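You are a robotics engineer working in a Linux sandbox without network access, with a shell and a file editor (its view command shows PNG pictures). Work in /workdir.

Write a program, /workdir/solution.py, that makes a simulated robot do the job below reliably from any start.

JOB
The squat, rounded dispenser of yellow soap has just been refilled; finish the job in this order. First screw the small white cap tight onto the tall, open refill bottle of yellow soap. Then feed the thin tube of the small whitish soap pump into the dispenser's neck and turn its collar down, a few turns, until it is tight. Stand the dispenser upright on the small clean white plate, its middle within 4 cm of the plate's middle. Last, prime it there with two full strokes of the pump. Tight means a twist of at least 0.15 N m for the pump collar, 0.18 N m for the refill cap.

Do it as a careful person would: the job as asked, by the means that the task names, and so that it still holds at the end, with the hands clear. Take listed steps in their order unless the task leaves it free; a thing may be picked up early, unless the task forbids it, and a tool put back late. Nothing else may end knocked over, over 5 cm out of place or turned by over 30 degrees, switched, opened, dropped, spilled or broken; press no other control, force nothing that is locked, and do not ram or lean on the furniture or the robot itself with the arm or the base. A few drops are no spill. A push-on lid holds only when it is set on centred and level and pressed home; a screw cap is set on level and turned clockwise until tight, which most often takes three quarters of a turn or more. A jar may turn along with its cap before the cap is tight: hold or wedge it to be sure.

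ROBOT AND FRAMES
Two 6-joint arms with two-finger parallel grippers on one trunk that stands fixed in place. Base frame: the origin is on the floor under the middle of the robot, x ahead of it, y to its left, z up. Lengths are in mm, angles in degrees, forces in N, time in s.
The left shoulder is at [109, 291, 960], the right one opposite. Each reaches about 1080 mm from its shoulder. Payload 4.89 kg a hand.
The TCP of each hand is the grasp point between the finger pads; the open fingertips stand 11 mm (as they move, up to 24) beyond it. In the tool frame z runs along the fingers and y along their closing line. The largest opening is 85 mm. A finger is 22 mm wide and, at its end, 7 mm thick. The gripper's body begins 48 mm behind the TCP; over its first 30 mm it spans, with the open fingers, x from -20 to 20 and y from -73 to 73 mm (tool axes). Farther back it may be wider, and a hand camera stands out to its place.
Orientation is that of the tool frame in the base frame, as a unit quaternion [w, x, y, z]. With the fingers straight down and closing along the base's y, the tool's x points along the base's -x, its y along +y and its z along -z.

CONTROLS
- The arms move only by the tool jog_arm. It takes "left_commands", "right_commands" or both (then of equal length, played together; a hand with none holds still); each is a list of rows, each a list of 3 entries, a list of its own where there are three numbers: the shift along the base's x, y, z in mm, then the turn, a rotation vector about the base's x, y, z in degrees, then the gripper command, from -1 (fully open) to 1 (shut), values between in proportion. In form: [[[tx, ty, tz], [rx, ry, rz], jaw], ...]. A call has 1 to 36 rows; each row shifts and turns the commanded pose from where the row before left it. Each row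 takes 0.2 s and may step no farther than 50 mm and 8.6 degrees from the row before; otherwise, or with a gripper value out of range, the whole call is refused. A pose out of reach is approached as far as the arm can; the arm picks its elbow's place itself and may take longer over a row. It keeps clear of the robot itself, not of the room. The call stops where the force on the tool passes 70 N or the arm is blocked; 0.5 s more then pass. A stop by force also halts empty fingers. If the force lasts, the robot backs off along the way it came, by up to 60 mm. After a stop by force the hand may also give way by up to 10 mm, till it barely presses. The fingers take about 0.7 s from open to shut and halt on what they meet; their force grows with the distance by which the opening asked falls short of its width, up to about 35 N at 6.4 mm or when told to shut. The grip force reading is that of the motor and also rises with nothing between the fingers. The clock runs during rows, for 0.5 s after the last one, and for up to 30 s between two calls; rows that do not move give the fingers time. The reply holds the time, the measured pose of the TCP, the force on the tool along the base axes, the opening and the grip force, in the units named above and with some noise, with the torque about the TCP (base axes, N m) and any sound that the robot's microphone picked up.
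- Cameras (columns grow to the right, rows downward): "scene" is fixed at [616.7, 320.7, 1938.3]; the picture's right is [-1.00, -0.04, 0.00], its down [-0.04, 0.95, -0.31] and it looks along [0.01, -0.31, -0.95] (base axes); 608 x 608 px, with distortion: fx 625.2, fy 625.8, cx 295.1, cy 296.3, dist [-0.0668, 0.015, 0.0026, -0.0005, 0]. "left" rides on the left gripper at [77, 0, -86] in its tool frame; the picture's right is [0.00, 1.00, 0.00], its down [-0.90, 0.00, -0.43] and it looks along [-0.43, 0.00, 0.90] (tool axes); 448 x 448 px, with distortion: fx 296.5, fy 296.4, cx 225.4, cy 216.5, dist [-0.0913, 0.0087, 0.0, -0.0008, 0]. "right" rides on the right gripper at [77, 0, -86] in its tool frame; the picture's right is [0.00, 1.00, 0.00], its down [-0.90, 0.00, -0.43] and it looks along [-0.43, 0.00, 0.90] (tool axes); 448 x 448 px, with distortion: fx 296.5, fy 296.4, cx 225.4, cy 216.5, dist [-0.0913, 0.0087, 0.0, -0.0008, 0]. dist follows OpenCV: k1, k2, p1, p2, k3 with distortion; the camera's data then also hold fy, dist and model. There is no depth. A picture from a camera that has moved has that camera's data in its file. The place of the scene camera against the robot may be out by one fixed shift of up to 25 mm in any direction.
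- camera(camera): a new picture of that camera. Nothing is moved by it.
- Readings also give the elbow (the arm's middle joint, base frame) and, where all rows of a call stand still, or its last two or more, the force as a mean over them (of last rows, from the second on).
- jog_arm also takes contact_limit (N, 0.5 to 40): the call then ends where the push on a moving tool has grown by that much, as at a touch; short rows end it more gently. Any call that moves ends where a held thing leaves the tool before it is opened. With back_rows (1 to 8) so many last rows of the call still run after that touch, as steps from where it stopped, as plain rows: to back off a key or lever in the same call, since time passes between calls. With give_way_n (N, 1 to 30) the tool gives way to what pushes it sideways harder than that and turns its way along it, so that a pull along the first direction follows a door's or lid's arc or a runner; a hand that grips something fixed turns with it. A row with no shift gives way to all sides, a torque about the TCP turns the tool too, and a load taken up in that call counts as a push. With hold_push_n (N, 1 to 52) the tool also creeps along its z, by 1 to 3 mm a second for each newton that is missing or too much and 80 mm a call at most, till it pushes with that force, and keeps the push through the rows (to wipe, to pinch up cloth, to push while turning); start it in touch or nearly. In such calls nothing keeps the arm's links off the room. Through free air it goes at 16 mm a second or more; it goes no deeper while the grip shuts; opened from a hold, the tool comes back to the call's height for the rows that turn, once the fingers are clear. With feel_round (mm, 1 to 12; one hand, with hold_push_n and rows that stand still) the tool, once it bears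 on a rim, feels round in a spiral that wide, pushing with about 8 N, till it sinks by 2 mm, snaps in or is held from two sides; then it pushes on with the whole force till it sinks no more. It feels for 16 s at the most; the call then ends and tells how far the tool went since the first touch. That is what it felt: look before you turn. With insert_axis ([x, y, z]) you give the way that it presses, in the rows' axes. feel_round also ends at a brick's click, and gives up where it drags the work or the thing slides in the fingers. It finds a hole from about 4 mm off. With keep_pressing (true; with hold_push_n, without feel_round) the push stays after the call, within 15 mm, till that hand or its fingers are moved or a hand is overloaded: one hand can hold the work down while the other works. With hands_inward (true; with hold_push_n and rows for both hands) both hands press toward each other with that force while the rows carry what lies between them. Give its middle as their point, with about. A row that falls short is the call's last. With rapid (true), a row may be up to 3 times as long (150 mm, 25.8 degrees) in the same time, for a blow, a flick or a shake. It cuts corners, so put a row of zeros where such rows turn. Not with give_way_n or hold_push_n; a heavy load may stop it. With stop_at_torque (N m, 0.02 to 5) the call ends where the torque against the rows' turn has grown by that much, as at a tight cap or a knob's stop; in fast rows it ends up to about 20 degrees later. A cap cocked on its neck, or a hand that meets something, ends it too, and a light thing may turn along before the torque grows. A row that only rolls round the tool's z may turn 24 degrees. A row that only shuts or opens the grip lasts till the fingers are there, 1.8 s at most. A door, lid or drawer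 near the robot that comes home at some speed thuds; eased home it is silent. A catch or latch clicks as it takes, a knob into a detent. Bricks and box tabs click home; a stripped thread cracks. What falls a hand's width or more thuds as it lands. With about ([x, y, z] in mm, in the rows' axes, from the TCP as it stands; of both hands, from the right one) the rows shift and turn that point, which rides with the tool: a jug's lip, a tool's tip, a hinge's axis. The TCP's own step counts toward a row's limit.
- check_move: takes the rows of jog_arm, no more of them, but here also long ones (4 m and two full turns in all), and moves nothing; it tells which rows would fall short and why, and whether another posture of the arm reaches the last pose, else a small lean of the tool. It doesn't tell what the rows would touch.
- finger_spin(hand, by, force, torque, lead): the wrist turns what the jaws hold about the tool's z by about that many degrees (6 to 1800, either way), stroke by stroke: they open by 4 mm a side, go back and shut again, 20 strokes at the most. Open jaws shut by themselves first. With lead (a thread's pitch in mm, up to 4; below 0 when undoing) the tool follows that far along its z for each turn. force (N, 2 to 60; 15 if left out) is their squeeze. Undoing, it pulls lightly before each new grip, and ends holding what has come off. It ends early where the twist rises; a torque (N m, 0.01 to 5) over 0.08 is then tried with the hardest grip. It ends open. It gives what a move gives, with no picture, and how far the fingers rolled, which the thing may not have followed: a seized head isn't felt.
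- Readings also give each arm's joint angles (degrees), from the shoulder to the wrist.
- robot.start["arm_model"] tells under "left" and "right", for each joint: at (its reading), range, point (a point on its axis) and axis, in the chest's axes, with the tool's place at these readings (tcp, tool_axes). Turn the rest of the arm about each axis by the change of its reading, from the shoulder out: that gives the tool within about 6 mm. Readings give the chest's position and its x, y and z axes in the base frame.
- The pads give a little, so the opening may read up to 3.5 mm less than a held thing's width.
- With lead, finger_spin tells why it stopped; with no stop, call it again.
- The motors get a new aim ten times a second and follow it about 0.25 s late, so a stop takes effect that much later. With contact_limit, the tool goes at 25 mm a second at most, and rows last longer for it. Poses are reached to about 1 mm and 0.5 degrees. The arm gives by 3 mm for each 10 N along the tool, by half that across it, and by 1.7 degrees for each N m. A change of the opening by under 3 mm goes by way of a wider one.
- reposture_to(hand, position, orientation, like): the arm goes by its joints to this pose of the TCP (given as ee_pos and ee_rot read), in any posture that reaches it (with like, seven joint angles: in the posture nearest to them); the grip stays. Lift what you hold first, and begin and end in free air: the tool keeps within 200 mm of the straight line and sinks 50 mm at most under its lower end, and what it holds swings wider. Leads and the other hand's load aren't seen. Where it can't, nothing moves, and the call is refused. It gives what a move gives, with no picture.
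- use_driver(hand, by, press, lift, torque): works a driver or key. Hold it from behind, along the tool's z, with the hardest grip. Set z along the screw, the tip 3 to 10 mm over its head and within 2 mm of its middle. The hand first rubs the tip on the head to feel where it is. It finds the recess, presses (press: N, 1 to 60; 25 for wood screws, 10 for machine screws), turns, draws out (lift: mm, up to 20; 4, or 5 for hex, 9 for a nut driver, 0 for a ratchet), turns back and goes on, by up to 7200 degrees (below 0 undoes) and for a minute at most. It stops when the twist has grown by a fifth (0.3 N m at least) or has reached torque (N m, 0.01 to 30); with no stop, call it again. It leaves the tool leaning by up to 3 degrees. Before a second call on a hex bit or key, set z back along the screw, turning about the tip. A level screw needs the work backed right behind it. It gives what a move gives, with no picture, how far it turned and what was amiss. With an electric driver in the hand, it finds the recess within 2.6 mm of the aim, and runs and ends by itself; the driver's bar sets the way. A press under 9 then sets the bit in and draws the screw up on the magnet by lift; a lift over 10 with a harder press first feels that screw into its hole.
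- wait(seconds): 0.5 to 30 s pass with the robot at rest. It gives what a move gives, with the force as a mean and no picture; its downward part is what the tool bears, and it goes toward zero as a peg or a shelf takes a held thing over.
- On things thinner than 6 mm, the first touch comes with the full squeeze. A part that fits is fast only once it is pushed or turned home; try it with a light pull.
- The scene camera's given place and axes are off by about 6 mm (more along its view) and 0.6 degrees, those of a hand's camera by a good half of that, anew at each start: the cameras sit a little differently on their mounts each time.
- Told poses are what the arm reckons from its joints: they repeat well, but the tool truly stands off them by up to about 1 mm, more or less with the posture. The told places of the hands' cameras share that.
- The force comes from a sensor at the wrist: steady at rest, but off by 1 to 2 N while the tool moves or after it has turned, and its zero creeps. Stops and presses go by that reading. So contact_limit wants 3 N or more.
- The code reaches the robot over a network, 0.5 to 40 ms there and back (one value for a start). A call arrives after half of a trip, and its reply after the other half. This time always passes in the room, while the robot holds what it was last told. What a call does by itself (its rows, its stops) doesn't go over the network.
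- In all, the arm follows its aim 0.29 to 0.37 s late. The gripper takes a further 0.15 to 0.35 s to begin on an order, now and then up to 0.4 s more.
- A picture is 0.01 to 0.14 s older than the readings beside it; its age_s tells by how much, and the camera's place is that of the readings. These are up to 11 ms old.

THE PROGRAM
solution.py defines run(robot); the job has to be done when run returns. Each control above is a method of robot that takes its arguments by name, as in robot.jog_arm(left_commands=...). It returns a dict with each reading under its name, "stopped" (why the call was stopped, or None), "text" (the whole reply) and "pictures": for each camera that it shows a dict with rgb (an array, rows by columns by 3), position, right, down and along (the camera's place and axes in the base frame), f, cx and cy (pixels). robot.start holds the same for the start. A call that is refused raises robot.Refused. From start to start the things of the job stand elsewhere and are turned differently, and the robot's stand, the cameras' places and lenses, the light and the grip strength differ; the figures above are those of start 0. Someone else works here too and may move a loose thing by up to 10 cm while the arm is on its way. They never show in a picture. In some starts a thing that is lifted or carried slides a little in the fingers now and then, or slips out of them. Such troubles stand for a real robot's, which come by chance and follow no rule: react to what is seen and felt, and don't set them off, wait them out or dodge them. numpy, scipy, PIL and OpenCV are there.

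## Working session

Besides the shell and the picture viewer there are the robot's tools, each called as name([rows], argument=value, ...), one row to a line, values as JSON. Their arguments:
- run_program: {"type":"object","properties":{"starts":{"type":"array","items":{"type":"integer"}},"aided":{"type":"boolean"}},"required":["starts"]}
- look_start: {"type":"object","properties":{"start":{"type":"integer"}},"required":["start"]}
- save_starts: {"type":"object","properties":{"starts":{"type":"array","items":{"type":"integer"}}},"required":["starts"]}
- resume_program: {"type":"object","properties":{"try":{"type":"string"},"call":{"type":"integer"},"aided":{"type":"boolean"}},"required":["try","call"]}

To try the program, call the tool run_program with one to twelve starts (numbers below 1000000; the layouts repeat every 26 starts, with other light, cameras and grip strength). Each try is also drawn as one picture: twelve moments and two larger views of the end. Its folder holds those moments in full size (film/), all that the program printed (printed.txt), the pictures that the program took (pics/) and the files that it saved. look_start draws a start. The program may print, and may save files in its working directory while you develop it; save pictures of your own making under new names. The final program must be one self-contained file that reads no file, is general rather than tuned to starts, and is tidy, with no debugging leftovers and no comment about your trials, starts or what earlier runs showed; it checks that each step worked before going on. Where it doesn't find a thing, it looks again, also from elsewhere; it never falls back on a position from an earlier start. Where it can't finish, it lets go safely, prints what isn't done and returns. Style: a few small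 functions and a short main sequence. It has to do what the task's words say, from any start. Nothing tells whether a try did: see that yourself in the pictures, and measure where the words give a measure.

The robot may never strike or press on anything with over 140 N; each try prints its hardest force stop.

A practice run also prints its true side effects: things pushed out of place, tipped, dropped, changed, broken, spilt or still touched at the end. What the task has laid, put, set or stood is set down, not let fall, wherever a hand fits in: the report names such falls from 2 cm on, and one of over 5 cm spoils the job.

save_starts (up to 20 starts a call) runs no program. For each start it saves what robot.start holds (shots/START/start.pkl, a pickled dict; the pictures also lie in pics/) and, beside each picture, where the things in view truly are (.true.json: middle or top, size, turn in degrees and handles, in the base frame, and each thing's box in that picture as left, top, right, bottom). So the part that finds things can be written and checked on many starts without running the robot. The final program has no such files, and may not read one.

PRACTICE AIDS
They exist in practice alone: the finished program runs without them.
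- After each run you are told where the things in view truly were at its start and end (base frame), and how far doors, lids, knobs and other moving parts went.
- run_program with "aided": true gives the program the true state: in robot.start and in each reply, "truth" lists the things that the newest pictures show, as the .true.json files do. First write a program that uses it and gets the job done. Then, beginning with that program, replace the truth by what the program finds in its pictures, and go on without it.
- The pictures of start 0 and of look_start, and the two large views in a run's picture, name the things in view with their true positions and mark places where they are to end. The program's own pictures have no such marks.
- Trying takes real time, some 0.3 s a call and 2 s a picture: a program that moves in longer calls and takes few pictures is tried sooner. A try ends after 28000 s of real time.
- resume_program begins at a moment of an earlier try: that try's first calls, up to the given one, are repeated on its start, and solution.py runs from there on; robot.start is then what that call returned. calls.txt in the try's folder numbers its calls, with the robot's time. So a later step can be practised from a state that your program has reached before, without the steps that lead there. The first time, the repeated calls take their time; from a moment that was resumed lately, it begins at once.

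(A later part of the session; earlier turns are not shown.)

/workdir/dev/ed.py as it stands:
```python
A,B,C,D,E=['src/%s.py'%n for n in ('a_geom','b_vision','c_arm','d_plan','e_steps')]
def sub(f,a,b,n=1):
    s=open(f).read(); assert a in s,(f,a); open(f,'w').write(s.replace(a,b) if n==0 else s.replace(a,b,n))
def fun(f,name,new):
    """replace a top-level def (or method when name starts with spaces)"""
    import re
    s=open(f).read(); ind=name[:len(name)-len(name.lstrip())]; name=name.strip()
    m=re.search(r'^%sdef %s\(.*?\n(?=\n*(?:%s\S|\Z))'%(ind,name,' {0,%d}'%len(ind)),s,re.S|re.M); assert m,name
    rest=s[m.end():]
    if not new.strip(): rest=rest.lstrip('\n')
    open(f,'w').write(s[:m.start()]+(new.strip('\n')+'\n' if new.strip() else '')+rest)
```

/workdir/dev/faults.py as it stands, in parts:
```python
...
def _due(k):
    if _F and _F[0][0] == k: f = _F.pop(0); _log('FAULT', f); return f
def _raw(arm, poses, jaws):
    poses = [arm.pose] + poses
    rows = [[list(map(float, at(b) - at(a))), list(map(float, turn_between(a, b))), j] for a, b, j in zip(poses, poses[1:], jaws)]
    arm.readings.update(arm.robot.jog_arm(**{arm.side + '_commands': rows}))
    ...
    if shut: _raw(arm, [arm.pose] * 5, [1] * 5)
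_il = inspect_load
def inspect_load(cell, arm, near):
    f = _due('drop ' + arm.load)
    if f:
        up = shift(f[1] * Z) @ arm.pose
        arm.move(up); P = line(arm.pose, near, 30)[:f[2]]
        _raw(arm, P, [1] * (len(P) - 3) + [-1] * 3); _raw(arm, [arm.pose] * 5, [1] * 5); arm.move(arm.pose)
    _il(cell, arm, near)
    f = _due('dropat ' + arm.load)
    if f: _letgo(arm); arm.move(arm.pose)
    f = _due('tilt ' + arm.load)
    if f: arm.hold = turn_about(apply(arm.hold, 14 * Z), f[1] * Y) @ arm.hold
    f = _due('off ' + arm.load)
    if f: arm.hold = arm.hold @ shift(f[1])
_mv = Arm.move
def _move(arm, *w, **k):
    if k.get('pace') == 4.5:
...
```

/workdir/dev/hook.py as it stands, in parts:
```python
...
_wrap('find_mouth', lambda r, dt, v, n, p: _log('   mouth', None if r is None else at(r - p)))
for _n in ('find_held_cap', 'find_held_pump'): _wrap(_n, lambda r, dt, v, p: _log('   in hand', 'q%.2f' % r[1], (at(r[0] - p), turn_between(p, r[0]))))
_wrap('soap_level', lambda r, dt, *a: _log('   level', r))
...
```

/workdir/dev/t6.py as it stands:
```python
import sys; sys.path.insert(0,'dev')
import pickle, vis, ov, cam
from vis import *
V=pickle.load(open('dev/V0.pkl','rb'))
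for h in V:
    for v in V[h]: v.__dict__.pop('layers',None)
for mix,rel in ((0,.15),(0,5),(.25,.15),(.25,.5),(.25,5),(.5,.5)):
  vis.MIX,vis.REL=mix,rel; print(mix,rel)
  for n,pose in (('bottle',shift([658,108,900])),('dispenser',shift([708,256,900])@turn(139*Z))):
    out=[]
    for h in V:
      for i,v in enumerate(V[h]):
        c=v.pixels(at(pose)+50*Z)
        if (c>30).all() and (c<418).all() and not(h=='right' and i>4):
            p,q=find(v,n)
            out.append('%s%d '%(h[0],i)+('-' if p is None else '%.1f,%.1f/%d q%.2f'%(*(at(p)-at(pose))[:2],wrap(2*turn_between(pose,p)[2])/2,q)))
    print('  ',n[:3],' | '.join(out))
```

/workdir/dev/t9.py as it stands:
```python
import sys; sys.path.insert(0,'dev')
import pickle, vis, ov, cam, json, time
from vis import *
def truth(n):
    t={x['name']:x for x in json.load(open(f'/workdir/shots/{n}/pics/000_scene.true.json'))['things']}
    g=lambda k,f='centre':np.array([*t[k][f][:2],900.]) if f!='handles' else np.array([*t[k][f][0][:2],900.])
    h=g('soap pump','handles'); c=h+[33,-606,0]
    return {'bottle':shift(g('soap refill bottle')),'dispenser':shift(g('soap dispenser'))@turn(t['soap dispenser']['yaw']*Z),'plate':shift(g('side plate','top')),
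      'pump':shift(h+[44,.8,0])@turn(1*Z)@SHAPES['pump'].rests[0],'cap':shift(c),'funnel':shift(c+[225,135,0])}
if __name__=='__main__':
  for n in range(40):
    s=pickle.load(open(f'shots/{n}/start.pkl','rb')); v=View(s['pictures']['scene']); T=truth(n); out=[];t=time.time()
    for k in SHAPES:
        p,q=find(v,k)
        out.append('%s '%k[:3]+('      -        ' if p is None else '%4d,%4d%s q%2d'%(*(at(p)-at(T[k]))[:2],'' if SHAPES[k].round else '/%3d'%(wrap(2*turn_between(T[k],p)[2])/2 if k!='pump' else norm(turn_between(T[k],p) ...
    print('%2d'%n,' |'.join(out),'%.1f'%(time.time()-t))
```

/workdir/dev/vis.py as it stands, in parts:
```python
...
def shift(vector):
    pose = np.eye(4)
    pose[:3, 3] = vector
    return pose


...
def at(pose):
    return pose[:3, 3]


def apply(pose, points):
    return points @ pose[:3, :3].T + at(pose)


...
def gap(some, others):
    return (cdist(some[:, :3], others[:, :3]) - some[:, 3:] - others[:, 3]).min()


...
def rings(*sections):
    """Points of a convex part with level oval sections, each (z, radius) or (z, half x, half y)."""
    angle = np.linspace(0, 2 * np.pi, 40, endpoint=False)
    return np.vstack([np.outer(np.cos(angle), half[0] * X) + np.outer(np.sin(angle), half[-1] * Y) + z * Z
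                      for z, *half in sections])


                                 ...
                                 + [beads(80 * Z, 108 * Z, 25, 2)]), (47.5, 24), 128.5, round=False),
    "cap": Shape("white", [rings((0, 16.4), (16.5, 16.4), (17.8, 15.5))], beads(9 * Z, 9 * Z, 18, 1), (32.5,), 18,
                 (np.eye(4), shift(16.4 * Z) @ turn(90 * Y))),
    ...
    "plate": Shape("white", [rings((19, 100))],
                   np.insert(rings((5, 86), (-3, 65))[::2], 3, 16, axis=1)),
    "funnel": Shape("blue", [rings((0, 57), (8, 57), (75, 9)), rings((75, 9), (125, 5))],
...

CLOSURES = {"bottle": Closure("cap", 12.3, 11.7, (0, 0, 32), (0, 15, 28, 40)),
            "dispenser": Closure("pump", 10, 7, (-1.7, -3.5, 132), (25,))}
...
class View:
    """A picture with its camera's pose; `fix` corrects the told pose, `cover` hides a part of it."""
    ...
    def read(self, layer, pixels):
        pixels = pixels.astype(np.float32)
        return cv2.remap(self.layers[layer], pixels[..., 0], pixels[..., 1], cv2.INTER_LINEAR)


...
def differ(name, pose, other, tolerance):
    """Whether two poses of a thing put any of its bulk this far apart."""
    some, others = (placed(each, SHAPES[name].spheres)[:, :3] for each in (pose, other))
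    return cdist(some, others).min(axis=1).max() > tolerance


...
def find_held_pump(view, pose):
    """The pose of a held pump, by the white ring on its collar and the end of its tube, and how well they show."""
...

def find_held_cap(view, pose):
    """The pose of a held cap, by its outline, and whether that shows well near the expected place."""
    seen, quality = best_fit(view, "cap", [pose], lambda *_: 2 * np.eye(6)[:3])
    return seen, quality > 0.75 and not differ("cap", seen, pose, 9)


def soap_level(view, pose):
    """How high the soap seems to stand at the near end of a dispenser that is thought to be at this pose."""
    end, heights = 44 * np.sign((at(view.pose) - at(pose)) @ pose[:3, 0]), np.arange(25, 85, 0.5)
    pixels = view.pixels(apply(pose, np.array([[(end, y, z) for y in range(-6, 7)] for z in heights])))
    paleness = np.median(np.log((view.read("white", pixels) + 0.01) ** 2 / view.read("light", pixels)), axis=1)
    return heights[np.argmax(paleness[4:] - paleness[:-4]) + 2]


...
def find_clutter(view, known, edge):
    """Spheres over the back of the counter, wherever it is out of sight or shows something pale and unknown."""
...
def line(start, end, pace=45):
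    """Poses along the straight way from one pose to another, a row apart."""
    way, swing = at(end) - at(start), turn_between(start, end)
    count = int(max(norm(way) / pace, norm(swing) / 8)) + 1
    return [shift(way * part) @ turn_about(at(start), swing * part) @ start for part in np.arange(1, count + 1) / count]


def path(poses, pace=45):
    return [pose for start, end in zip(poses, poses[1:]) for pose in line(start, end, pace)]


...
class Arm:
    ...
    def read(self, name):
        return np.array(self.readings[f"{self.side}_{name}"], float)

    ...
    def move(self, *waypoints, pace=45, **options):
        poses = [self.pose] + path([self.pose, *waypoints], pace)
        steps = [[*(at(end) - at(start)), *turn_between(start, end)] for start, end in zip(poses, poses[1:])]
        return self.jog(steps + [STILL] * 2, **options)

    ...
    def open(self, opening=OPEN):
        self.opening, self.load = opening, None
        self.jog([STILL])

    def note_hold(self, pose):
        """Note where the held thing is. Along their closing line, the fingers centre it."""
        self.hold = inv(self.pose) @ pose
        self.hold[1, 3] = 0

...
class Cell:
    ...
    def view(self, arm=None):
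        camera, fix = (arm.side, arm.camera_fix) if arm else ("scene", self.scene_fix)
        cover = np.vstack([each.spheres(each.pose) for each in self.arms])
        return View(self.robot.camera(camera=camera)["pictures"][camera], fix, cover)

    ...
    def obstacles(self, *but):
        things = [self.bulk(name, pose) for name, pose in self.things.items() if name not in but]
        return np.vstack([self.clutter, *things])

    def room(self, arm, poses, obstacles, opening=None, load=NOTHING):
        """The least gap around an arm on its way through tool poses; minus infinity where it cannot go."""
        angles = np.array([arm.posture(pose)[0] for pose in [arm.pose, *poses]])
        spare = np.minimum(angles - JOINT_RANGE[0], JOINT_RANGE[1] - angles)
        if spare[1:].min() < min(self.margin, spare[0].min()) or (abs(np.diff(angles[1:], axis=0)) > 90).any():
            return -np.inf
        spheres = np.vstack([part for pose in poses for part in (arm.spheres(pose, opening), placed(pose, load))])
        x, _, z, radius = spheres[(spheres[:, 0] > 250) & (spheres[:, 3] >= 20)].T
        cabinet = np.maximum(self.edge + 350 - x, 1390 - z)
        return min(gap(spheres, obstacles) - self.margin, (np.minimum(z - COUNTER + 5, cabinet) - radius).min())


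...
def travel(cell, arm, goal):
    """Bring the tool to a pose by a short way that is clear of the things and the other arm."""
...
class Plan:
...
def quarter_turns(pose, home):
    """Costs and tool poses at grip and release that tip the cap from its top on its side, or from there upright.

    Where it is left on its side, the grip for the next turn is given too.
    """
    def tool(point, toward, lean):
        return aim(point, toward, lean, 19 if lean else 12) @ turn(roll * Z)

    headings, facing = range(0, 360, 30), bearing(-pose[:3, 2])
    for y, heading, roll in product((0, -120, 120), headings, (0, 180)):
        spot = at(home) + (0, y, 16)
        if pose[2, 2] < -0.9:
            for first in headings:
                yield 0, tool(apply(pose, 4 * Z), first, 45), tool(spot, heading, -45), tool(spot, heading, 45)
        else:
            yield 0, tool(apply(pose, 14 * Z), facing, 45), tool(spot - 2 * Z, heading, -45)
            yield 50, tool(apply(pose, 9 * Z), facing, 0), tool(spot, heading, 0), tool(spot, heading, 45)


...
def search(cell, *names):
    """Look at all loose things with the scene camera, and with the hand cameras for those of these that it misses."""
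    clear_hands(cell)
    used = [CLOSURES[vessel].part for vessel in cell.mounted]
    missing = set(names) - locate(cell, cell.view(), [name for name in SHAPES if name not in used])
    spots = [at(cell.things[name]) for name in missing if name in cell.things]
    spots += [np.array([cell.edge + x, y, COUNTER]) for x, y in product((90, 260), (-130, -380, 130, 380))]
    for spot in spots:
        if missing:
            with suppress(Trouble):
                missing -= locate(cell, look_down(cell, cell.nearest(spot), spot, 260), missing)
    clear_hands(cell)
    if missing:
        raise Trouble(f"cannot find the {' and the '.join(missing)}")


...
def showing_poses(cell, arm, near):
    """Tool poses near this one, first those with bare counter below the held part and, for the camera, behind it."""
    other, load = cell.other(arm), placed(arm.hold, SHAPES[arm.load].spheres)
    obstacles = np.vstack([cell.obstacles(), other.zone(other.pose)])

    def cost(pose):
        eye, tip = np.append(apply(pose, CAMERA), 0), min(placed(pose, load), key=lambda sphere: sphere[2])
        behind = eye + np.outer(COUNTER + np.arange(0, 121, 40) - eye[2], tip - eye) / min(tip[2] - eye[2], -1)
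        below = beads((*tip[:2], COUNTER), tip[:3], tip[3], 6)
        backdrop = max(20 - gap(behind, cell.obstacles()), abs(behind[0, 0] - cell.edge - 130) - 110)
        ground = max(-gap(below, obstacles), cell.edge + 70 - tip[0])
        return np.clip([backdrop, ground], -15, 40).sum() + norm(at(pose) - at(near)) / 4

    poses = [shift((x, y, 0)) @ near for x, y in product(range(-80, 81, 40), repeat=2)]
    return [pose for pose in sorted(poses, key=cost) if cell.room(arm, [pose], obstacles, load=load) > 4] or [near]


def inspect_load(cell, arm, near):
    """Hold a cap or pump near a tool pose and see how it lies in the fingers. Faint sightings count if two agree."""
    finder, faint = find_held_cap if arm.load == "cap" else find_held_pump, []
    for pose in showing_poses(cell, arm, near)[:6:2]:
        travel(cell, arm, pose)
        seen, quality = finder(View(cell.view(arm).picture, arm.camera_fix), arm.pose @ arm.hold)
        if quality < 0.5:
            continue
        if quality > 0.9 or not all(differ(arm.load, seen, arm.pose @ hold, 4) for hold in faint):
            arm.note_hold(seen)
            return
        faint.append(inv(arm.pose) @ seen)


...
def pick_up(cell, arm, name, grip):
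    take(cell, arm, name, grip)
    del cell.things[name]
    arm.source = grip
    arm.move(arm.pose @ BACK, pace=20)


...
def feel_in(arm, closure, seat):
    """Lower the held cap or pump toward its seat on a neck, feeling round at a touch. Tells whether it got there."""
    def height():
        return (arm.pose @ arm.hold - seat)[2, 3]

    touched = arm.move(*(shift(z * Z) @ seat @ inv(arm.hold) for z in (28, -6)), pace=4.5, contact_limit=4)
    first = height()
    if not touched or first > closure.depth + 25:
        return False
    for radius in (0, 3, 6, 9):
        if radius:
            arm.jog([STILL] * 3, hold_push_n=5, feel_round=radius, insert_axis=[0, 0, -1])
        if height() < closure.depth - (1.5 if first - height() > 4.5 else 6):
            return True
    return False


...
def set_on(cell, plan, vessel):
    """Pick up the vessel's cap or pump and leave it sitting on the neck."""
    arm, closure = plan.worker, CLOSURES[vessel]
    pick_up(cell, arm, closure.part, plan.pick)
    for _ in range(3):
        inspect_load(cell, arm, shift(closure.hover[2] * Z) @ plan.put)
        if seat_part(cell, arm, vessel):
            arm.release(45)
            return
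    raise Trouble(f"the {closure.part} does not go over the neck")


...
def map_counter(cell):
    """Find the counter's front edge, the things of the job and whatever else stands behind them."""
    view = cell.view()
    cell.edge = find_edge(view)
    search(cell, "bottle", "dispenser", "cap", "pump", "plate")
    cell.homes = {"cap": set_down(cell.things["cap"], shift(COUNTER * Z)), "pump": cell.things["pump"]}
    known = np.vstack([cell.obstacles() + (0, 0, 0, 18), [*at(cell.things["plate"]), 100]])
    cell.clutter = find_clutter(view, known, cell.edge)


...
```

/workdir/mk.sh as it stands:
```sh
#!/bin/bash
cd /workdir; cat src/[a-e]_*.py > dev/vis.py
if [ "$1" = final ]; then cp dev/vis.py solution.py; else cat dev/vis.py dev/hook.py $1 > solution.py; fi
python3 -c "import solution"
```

```bash
cd /workdir && python3 - <<'E'
import sys; sys.path.insert(0,'dev')
from ed import *
sub(A, '''np.insert(rings((5, 86), (-3, 65))[::2], 3, 16, axis=1)),''', '''np.vstack([np.insert(rings((5, 86), (-3, 65))[::2], 3, 16, axis=1), [0, 0, -195, 200]])),''')
sub(A, "(0, 0, 32), (0, 15, 28, 40)", "(0, 0, 45), (0, 15, 28, 40)")
sub(A, "(32.5,), 18,", "(32.5, 18), 18,")
s=open(B).read(); i=s.index('def find_held_cap'); j=s.index('def soap_level'); open(B,'w').write(s[:i]+s[j:])
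sub(E, '''first those with bare counter below the held part and''', '''first those with bare counter below the held pump and''')
fun(E,'inspect_load','''def inspect_pump(cell, arm, near):
    """Hold the pump near a tool pose and see how it lies in the fingers. Faint sightings count if two agree."""
    faint = []
    for pose in showing_poses(cell, arm, near)[:6:2]:
        travel(cell, arm, pose)
        seen, quality = find_held_pump(View(cell.view(arm).picture, arm.camera_fix), arm.pose @ arm.hold)
        if quality < 0.5:
            continue
        if quality > 0.9 or not all(differ("pump", seen, arm.pose @ hold, 4) for hold in faint):
            arm.note_hold(seen)
            return
        faint.append(inv(arm.pose) @ seen)
''')
sub(E, '''        inspect_load(cell, arm, shift(closure.hover[2] * Z) @ plan.put)
''', '''        bring(cell, arm, shift(closure.hover[2] * Z) @ plan.put)
''')
sub(E, '''    pick_up(cell, arm, closure.part, plan.pick)
''', '''    bring = inspect_pump if closure.part == "pump" else travel
    pick_up(cell, arm, closure.part, plan.pick)
''')
sub(E, "for z in (28, -6))", "for z in (28, -8))")
sub(E, "if height() < closure.depth - (1.5 if first - height() > 4.5 else 6):", "if height() < (closure.depth - 1.5 if first - height() > 4.5 else closure.depth / 6):")
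sub(E, "product((90, 260), (-130, -380, 130, 380))]", "product((90, 260, 175), (-130, -380, 130, 380))]")
sub(D, '''            yield 50, tool(apply(pose, 9 * Z), facing, 0), tool(spot, heading, 0), tool(spot, heading, 45)
''', '''            for across, lean in ((0, 0), (90, 0), (90, 25), (-90, 25), (90, 45), (-90, 45)):
                yield (50, tool(apply(pose, 9 * Z), facing + across, lean), tool(spot, heading + across, lean),
                       tool(spot, heading, 45))
''')
E
sed -i "s/for _n in ('find_held_cap', 'find_held_pump'):/for _n in ('find_held_pump',):/" dev/hook.py
./mk.sh; awk 'length>120' dev/vis.py; cat dev/fake.py | head -80
```

```text
import sys; sys.path.insert(0,'dev')
from t9 import *
import traceback
np.set_printoptions(precision=0,suppress=True,linewidth=200)
class Fake:
    class Refused(Exception): pass
    def __init__(s,n,jit=None):
        s.start=pickle.load(open(f'shots/{n}/start.pkl','rb')); s.T=truth(n); s.st=dict(s.start); s.t=0; s.turned=0; s.pics=0; s.log=[]
        s.P={h:Arm(None,s.st,h).pose for h in HANDS}; s.edge=s.T['cap'][0,3]-160; s.top=None
        h=at(s.T['pump'])
        s.clutter=np.array([[h[0]+x,h[1]+y,z,30] for x in range(200,480,32) for y in [*range(-105,300,32),*range(-900,-560,32)] for z in (930,980)],float)
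        if jit is not None and jit>=3000:
            rng=np.random.default_rng(jit); s.edge+=rng.uniform(-4,18); s.clutter[:,:2]+=rng.uniform(-14,14,2)
            for k in s.T: s.T[k]=shift(rng.normal(0,2,3)*(1,1,0))@turn_about(at(s.T[k]),rng.normal(0,2)*Z*(not SHAPES[k].round))@s.T[k]
        elif jit is not None:
            rng=np.random.default_rng(jit); k=rng.choice(['cap','pump','bottle','dispenser','plate'])
            if jit>=1000: k='pump' if jit<2000 else 'cap'
            while True:
                P=shift(turn(rng.uniform(0,360)*Z)[:3,0]*rng.uniform(40,100))@turn_about(at(s.T[k]),rng.uniform(-25,25)*Z*(not SHAPES[k].round))@s.T[k]
                if jit>=1000: P=shift(at(s.T['dispenser' if k=='pump' else 'bottle'])+rng.uniform(-170,170,3)*(1,1,0))@turn(rng.uniform(0,360)*Z)@SHAPES[k].rests[rng.integers(len(SHAPES[k].rests))]
                if jit>=2000 and P[2,2]>.9 and jit%3: P=P@turn_about(9*Z,180*X)
                b=placed(P,SHAPES[k].spheres)
                if (b[:,0]-b[:,3]).min()>s.edge and gap(b,np.vstack([s.clutter]+[placed(p,SHAPES[j].spheres) for j,p in s.T.items() if j!=k]))>(10 if jit<1000 else 0): break
            s.T[k]=P; s.log.append('%s %s'%(k,at(P)[:2]))
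    def camera(s,camera): s.pics+=1; return {'pictures':{camera:s.start['pictures'][camera]}}
    def jog_arm(s,**k):
        h='left' if 'left_commands' in k else 'right'; rows=k[h+'_commands']; st=None; fr=[f.name for f in traceback.extract_stack()]
        s.t+=.5+.2*len(rows)+(1 if len(rows)==1 else 0)
        for a,b,j in rows:
            assert norm(a)<=50 and (norm(b)<=8.6 or (norm(a)==0 and norm(b)<=24)),(a,b)
            s.P[h]=shift(a)@turn_about(at(s.P[h]),b)@s.P[h]
        f=sys._getframe(2); arm=s.cell.arms[h=='right']
        if 'close' in fr: s.st[h+'_width']=SHAPES[f.f_locals['name']].widths[0]
        elif not arm.load: s.st[h+'_width']=(1-j)*42.5
        if 'contact_limit' in k: st='force on the tool changed'; s.P[h]=shift((14 if 'carry' in fr else 6)*Z)@s.P[h]; s.top=s.P[h][2,3]
        if arm.load and ('carry' in fr or 'lay_down' in fr): s.T[arm.load]=set_down(s.P[h]@arm.hold,s.T[arm.load]) if arm.load!='cap' else shift(-6*Z)@s.P[h]@arm.hold
        if 'stop_at_torque' in k:
            s.turned-=sum(r[1][2] for r in rows)
            if s.turned>500: st='torque grew'; s.turned=0
        s.st[h+'_moment']=[0,0,.5 if 'snug' in fr and arm.load else 0]
        s.st[h+'_ft_force']=[0,0,max(0,s.top-s.P[h][2,3]) if 'stroke_pump' in fr else 0]
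        s.st[h+'_ee_pos']=at(s.P[h]).tolist(); s.st[h+'_ee_rot']=np.roll(Rotation.from_matrix(s.P[h][:3,:3]).as_quat(),1).tolist()
        s.st[h+'_joint angles']=list(arm.posture(s.P[h])[0]); s.st['stopped']=st; s.st['text']=''
        return dict(s.st)
def go(n,jit=None):
    F=Fake(n,jit)
    vis.find=lambda view,name,known,*a,**k:F.T[name]
    vis.mount_fix=vis.solve_fix=lambda *a:np.eye(4)
    vis.find_held_cap=vis.find_held_pump=lambda v,p:p
    def mc(c): c.edge,c.clutter=F.edge+12,F.clutter; search(c); c.homes={k:truth(n)[k] for k in ('cap','pump')}
    vis.STEPS=((mc,'map'),)+ST[2:]
    vis.confirm=lambda c,v,n,t:F.T[n]; vis.watch=lambda c:None; vis.find_mouth=lambda v,n,p:p; vis.soap_level=lambda *a:73
    def init(c,r): F.cell=c; CI(c,r)
    Cell.__init__=init
    def ca(cell,name,*a):
        p=cell.things[name]; t=F.t; CA(cell,name,*a); q=cell.things[name]; F.log.append('%s%s/%d(%ds)'%(name[:3],(at(q)-at(p))[:2],turn_between(p,q)[2],F.t-t))
    vis.carry=ca
    vis.print=lambda *a:F.log.append('!!'+' '.join(map(str,a)))
    t=time.time(); vis.run(F); return '%s %s sim %d pics %d cpu %.1f %s'%(n,jit,F.t,F.pics,time.time()-t,' '.join(dict.fromkeys(F.log)))
ST=vis.STEPS; CI=Cell.__init__; CA=vis.carry
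if __name__=='__main__':
    from multiprocessing import Pool
    jobs=[(n,None) for n in range(26)] if len(sys.argv)<2 else [(j%26,j) for j in range(int(sys.argv[1]),int(sys.argv[2]))]
    for r in Pool(2).starmap(go,jobs): print(r[:300])
```

```bash
cd /workdir && python3 - <<'E'
import sys; sys.path.insert(0,'dev')
from ed import *
sub(A, '''np.vstack([np.insert(rings((5, 86), (-3, 65))[::2], 3, 16, axis=1), [0, 0, -195, 200]])),''', '''np.insert(rings((5, 86), (-3, 65))[::2], 3, 16, axis=1)),''')
sub(D, '''    def room(self, arm, poses''', '''    def scenery(self):
        """Spheres over all that hides the counter."""
        return np.vstack([self.obstacles(), [*at(self.things["plate"]), 82]])

    def room(self, arm, poses''')
sub(E, '''    known = np.vstack([cell.obstacles() + (0, 0, 0, 18), [*at(cell.things["plate"]), 100]])
    cell.clutter = find_clutter(view, known, cell.edge)''', '''    cell.clutter = find_clutter(view, cell.scenery() + (0, 0, 0, 18), cell.edge)''')
sub(E, "gap(behind, cell.obstacles())", "gap(behind, cell.scenery())")
E
sed -i 's/vis.find_held_cap=vis.find_held_pump=lambda v,p:p/vis.find_held_pump=lambda v,p:(p,1)/' dev/fake.py
grep -n "wrap" dev/t9.py dev/t6.py dev/b1.py | head; ./mk.sh; time python3 dev/fake.py | cut -c1-160
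```

```text
dev/t9.py:15:        out.append('%s '%k[:3]+('      -        ' if p is None else '%4d,%4d%s q%2d'%(*(at(p)-at(T[k]))[:2],'' if SHAPES[k].round else '/%3d'%(wrap(2*turn_between(T[k],p)[2])/2 if k!='pump' else norm(turn_between(T[k],p))),q*99)))
dev/t6.py:16:            out.append('%s%d '%(h[0],i)+('-' if p is None else '%.1f,%.1f/%d q%.2f'%(*(at(p)-at(pose))[:2],wrap(2*turn_between(pose,p)[2])/2,q)))
dev/b1.py:25:                if n=='dispenser' and p is not None: err=max(err,abs(wrap(2*(bearing(p[:3,0])-bearing(T[n][:3,0]))))/4)
0 None sim 279 pics 22 cpu 3.0 dis[  80. -120.]/-60(23s) dis[152. -56.]/61(30s)
1 None sim 277 pics 22 cpu 1.2 dis[0. 0.]/59(23s) dis[211. -52.]/-60(30s)
2 None sim 241 pics 20 cpu 0.9 dis[288. -21.]/-2(30s)
3 None sim 254 pics 20 cpu 1.0 dis[342.  -3.]/50(31s)
4 None sim 248 pics 20 cpu 1.1 dis[175. -96.]/-8(30s)
5 None sim 280 pics 22 cpu 1.6 dis[-40.  -0.]/29(23s) dis[223. 103.]/-12(30s)
6 None sim 286 pics 24 cpu 2.0 dis[  0. -40.]/59(22s) dis[0. 0.]/-29(24s) dis[ 188. -117.]/-16(29s)
7 None sim 264 pics 22 cpu 1.4 dis[ -0. -40.]/29(22s) dis[ 165. -107.]/-16(29s)
8 None sim 256 pics 20 cpu 1.0 dis[208. 125.]/-66(30s)
9 None sim 263 pics 22 cpu 1.4 dis[ 40. -80.]/-59(23s) dis[ 244. -106.]/-28(29s)
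10 None sim 291 pics 24 cpu 2.0 dis[  0. -40.]/-29(22s) dis[ 0. -0.]/-29(24s) dis[ 186. -149.]/-31(29s)
11 None sim 286 pics 24 cpu 1.8 dis[0. 0.]/60(22s) dis[0. 0.]/-29(23s) dis[233.  11.]/-11(30s)
12 None sim 241 pics 20 cpu 1.0 dis[246. -64.]/-62(30s)
13 None sim 276 pics 22 cpu 1.4 dis[ 40. -40.]/30(22s) dis[242. -87.]/28(30s)
14 None sim 297 pics 25 cpu 2.0 bot[-40.   0.]/0(24s) dis[ 227. -106.]/-27(31s) bot[40. -0.]/0(25s)
15 None sim 265 pics 22 cpu 1.2 dis[ 0. -0.]/-60(23s) dis[231.  15.]/-40(30s)
16 None sim 255 pics 20 cpu 1.0 dis[ 232. -108.]/26(29s)
17 None sim 240 pics 20 cpu 1.1 dis[197. -40.]/82(30s)
18 None sim 267 pics 22 cpu 1.4 dis[40.  0.]/-90(25s) dis[185. 114.]/-23(31s)
19 None sim 240 pics 20 cpu 0.9 dis[313. 121.]/-2(31s)
20 None sim 242 pics 20 cpu 1.1 dis[220. -57.]/-100(30s)
21 None sim 259 pics 20 cpu 1.1 dis[215. -43.]/22(29s)
22 None sim 263 pics 22 cpu 1.2 dis[ 40. -40.]/29(21s) dis[ 274. -121.]/-23(30s)
23 None sim 278 pics 22 cpu 1.6 dis[-40.  40.]/-60(24s) dis[194.  28.]/-64(29s)
24 None sim 284 pics 24 cpu 1.9 dis[ -0. -40.]/60(22s) dis[ 0. -0.]/-29(23s) dis[ 263. -103.]/3(30s)
25 None sim 287 pics 24 cpu 2.1 dis[ 40. -80.]/30(21s) dis[-0.  0.]/-29(23s) dis[ 287. -119.]/-18(30s)
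real	0m20.774s
user	0m37.671s
sys	0m0.212s
```

```bash
cd /workdir && time python3 dev/fake.py 2000 2060 > /tmp/f.txt; grep -c . /tmp/f.txt; grep '!!' /tmp/f.txt | cut -c1-200; sed -E 's/.*cpu ([0-9.]+).*/\1/' /tmp/f.txt | sort -n | tail -3
sed -i 's/_il = inspect_load/_il = seat_part/' dev/faults.py
python3 - <<'E'
s=open('dev/faults.py').read()
i=s.index('_il = seat_part'); j=s.index("    f = _due('dropat")
s=s[:i]+'''_pu = pick_up
def pick_up(cell, arm, name, grip):
    _pu(cell, arm, name, grip)
    f = _due('drop ' + arm.load)
    if f:
        up = shift(f[1] * Z) @ arm.pose; v = cell.things['bottle' if name == 'cap' else 'dispenser']
        arm.move(up); P = line(arm.pose, shift(at(v) + 260 * Z - at(arm.pose)) @ arm.pose, 30)[:f[2]]
        _raw(arm, P, [1] * (len(P) - 3) + [-1] * 3); _raw(arm, [arm.pose] * 5, [1] * 5); arm.move(arm.pose)
_il = seat_part
def seat_part(cell, arm, vessel):
'''+s[j:]
s=s.replace("arm.hold @ shift(f[1])\n","arm.hold @ shift(f[1])\n    return _il(cell, arm, vessel)\n")
open('dev/faults.py','w').write(s)
E
cat > dev/x6.py <<'E'

_PLAN = {255: [('slipin cap', (0, 16, 0))], 203: [('off cap', (4, 0, -6))], -88: [('off cap', (0, 0, 3.5))], 206: [('dropat cap',)], 92: [('slipin cap', (16, 5, 0))], 101: [('slipin cap', (14, 10, 0))], 33: [('off cap', (0, 0, -6.5))], 177: [('slipin cap', (16, 0, 0))]}
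E
./mk.sh "dev/faults.py dev/x6.py"
```

```text
60
24 2000 sim 398 pics 198 cpu 13.4 cap [ 686. -214.] !!cap_bottle: cannot find the cap !!Not done: screw the cap onto the refill bottle; screw the pump into the dispenser; stand the dispenser on the pl
0 2002 sim 666 pics 198 cpu 14.5 cap [723. -10.] !!cap_bottle: cannot find the cap !!Not done: screw the cap onto the refill bottle; screw the pump into the dispenser; stand the dispenser on the plate
1 2003 sim 454 pics 198 cpu 12.5 cap [ 873. -183.] !!cap_bottle: cannot find the cap !!Not done: screw the cap onto the refill bottle; screw the pump into the dispenser; stand the dispenser on the pla
2 2004 sim 394 pics 198 cpu 13.1 cap [ 704. -206.] !!cap_bottle: cannot find the cap !!Not done: screw the cap onto the refill bottle; screw the pump into the dispenser; stand the dispenser on the pla
3 2005 sim 395 pics 198 cpu 13.9 cap [ 501. -259.] !!cap_bottle: cannot find the cap !!Not done: screw the cap onto the refill bottle; screw the pump into the dispenser; stand the dispenser on the pla
4 2006 sim 451 pics 215 cpu 16.8 cap [ 648. -302.] !!cap_bottle: cannot find the cap !!Not done: screw the cap onto the refill bottle; screw the pump into the dispenser; stand the dispenser on the pla
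5 2007 sim 469 pics 198 cpu 13.0 cap [ 585. -137.] !!cap_bottle: cannot find the cap !!Not done: screw the cap onto the refill bottle; screw the pump into the dispenser; stand the dispenser on the pla
6 2008 sim 479 pics 198 cpu 15.0 cap [612.  52.] !!cap_bottle: cannot find the cap !!Not done: screw the cap onto the refill bottle; screw the pump into the dispenser; stand the dispenser on the plate
7 2009 sim 399 pics 198 cpu 11.9 cap [ 607. -173.] !!cap_bottle: cannot find the cap !!Not done: screw the cap onto the refill bottle; screw the pump into the dispenser; stand the dispenser on the pla
9 2011 sim 418 pics 198 cpu 14.0 cap [ 676. -147.] !!cap_bottle: cannot find the cap !!Not done: screw the cap onto the refill bottle; screw the pump into the dispenser; stand the dispenser on the pla
10 2012 sim 520 pics 198 cpu 12.9 cap [682. -31.] !!cap_bottle: cannot find the cap !!Not done: screw the cap onto the refill bottle; screw the pump into the dispenser; stand the dispenser on the plat
12 2014 sim 428 pics 198 cpu 13.4 cap [714. -55.] !!cap_bottle: cannot find the cap !!Not done: screw the cap onto the refill bottle; screw the pump into the dispenser; stand the dispenser on the plat
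13 2015 sim 411 pics 198 cpu 11.8 cap [ 645. -457.] !!cap_bottle: cannot find the cap !!Not done: screw the cap onto the refill bottle; screw the pump into the dispenser; stand the dispenser on the pl
14 2016 sim 406 pics 198 cpu 14.2 cap [ 776. -197.] !!cap_bottle: cannot find the cap !!Not done: screw the cap onto the refill bottle; screw the pump into the dispenser; stand the dispenser on the pl
15 2017 sim 440 pics 198 cpu 14.5 cap [796. -90.] !!cap_bottle: cannot find the cap !!Not done: screw the cap onto the refill bottle; screw the pump into the dispenser; stand the dispenser on the plat
16 2018 sim 388 pics 198 cpu 13.7 cap [ 507. -254.] !!cap_bottle: cannot find the cap !!Not done: screw the cap onto the refill bottle; screw the pump into the dispenser; stand the dispenser on the pl
17 2019 sim 400 pics 198 cpu 16.0 cap [ 672. -228.] !!cap_bottle: cannot find the cap !!Not done: screw the cap onto the refill bottle; screw the pump into the dispenser; stand the dispenser on the pl
18 2020 sim 469 pics 198 cpu 16.3 cap [ 654. -137.] !!cap_bottle: cannot find the cap !!Not done: screw the cap onto the refill bottle; screw the pump into the dispenser; stand the dispenser on the pl
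19 2021 sim 390 pics 198 cpu 16.7 cap [ 558. -314.] !!cap_bottle: cannot find the cap !!Not done: screw the cap onto the refill bottle; screw the pump into the dispenser; stand the dispenser on the pl
20 2022 sim 4 pics 15 cpu 54.8 cap [795. -18.] !!cap_bottle: there is no room to turn the cap !!Not done: screw the cap onto the refill bottle; screw the pump into the dispenser; stand the dispenser o
21 2023 sim 400 pics 198 cpu 15.2 cap [ 620. -223.] !!cap_bottle: cannot find the cap !!Not done: screw the cap onto the refill bottle; screw the pump into the dispenser; stand the dispenser on the pl
22 2024 sim 403 pics 198 cpu 12.4 cap [ 778. -281.] !!cap_bottle: cannot find the cap !!Not done: screw the cap onto the refill bottle; screw the pump into the dispenser; stand the dispenser on the pl
23 2025 sim 462 pics 215 cpu 15.6 cap [ 669. -346.] !!cap_bottle: cannot find the cap !!Not done: screw the cap onto the refill bottle; screw the pump into the dispenser; stand the dispenser on the pl
24 2026 sim 560 pics 198 cpu 14.5 cap [587. -36.] !!cap_bottle: cannot find the cap !!Not done: screw the cap onto the refill bottle; screw the pump into the dispenser; stand the dispenser on the plat
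25 2027 sim 490 pics 198 cpu 15.8 cap [668.  59.] !!cap_bottle: cannot find the cap !!Not done: screw the cap onto the refill bottle; screw the pump into the dispenser; stand the dispenser on the plat
1 2029 sim 422 pics 198 cpu 17.7 cap [ 715. -137.] !!cap_bottle: cannot find the cap !!Not done: screw the cap onto the refill bottle; screw the pump into the dispenser; stand the dispenser on the pla
2 2030 sim 482 pics 198 cpu 14.5 cap [568. -87.] !!cap_bottle: cannot find the cap !!Not done: screw the cap onto the refill bottle; screw the pump into the dispenser; stand the dispenser on the plate
4 2032 sim 424 pics 198 cpu 12.5 cap [ 633. -495.] !!cap_bottle: cannot find the cap !!Not done: screw the cap onto the refill bottle; screw the pump into the dispenser; stand the dispenser on the pla
5 2033 sim 422 pics 198 cpu 13.2 cap [ 799. -316.] !!cap_bottle: cannot find the cap !!Not done: screw the cap onto the refill bottle; screw the pump into the dispenser; stand the dispenser on the pla
7 2035 sim 482 pics 198 cpu 14.8 cap [724. -72.] !!cap_bottle: cannot find the cap !!Not done: screw the cap onto the refill bottle; screw the pump into the dispenser; stand the dispenser on the plate
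8 2036 sim 393 pics 198 cpu 14.4 cap [555. 186.] !!cap_bottle: cannot find the cap !!Not done: screw the cap onto the refill bottle; screw the pump into the dispenser; stand the dispenser on the plate
9 2037 sim 398 pics 198 cpu 14.0 cap [ 690. -260.] !!cap_bottle: cannot find the cap !!Not done: screw the cap onto the refill bottle; screw the pump into the dispenser; stand the dispenser on the pla
10 2038 sim 460 pics 198 cpu 13.5 cap [785.  89.] !!cap_bottle: cannot find the cap !!Not done: screw the cap onto the refill bottle; screw the pump into the dispenser; stand the dispenser on the plat
11 2039 sim 616 pics 198 cpu 14.5 cap [572.  -3.] !!cap_bottle: cannot find the cap !!Not done: screw the cap onto the refill bottle; screw the pump into the dispenser; stand the dispenser on the plat
12 2040 sim 408 pics 198 cpu 14.4 cap [ 641. -172.] !!cap_bottle: cannot find the cap !!Not done: screw the cap onto the refill bottle; screw the pump into the dispenser; stand the dispenser on the pl
13 2041 sim 394 pics 198 cpu 13.5 cap [ 557. -181.] !!cap_bottle: cannot find the cap !!Not done: screw the cap onto the refill bottle; screw the pump into the dispenser; stand the dispenser on the pl
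14 2042 sim 394 pics 198 cpu 12.8 cap [ 626. -200.] !!cap_bottle: cannot find the cap !!Not done: screw the cap onto the refill bottle; screw the pump into the dispenser; stand the dispenser on the pl
16 2044 sim 441 pics 198 cpu 12.8 cap [765. -91.] !!cap_bottle: cannot find the cap !!Not done: screw the cap onto the refill bottle; screw the pump into the dispenser; stand the dispenser on the plat
17 2045 sim 408 pics 198 cpu 14.5 cap [ 731. -323.] !!cap_bottle: cannot find the cap !!Not done: screw the cap onto the refill bottle; screw the pump into the dispenser; stand the dispenser on the pl
19 2047 sim 394 pics 198 cpu 12.1 cap [ 528. -300.] !!cap_bottle: cannot find the cap !!Not done: screw the cap onto the refill bottle; screw the pump into the dispenser; stand the dispenser on the pl
20 2048 sim 525 pics 198 cpu 13.8 cap [720.  43.] !!cap_bottle: cannot find the cap !!Not done: screw the cap onto the refill bottle; screw the pump into the dispenser; stand the dispenser on the plat
22 2050 sim 495 pics 198 cpu 14.6 cap [693. -38.] !!cap_bottle: cannot find the cap !!Not done: screw the cap onto the refill bottle; screw the pump into the dispenser; stand the dispenser on the plat
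23 2051 sim 433 pics 198 cpu 14.5 cap [ 792. -113.] !!cap_bottle: cannot find the cap !!Not done: screw the cap onto the refill bottle; screw the pump into the dispenser; stand the dispenser on the pl
25 2053 sim 482 pics 198 cpu 14.4 cap [609.  77.] !!cap_bottle: cannot find the cap !!Not done: screw the cap onto the refill bottle; screw the pump into the dispenser; stand the dispenser on the plat
0 2054 sim 399 pics 198 cpu 13.5 cap [643. 264.] !!cap_bottle: cannot find the cap !!Not done: screw the cap onto the refill bottle; screw the pump into the dispenser; stand the dispenser on the plate
1 2055 sim 425 pics 198 cpu 14.0 cap [ 791. -117.] !!cap_bottle: cannot find the cap !!Not done: screw the cap onto the refill bottle; screw the pump into the dispenser; stand the dispenser on the pla
2 2056 sim 407 pics 198 cpu 12.9 cap [ 687. -174.] !!cap_bottle: cannot find the cap !!Not done: screw the cap onto the refill bottle; screw the pump into the dispenser; stand the dispenser on the pla
3 2057 sim 408 pics 198 cpu 13.6 cap [ 710. -121.] !!cap_bottle: cannot find the cap !!Not done: screw the cap onto the refill bottle; screw the pump into the dispenser; stand the dispenser on the pla
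5 2059 sim 504 pics 198 cpu 13.6 cap [752. -66.] !!cap_bottle: cannot find the cap !!Not done: screw the cap onto the refill bottle; screw the pump into the dispenser; stand the dispenser on the plate
16.8
17.7
54.8
real	6m24.502s
user	12m12.152s
sys	0m10.026s
```

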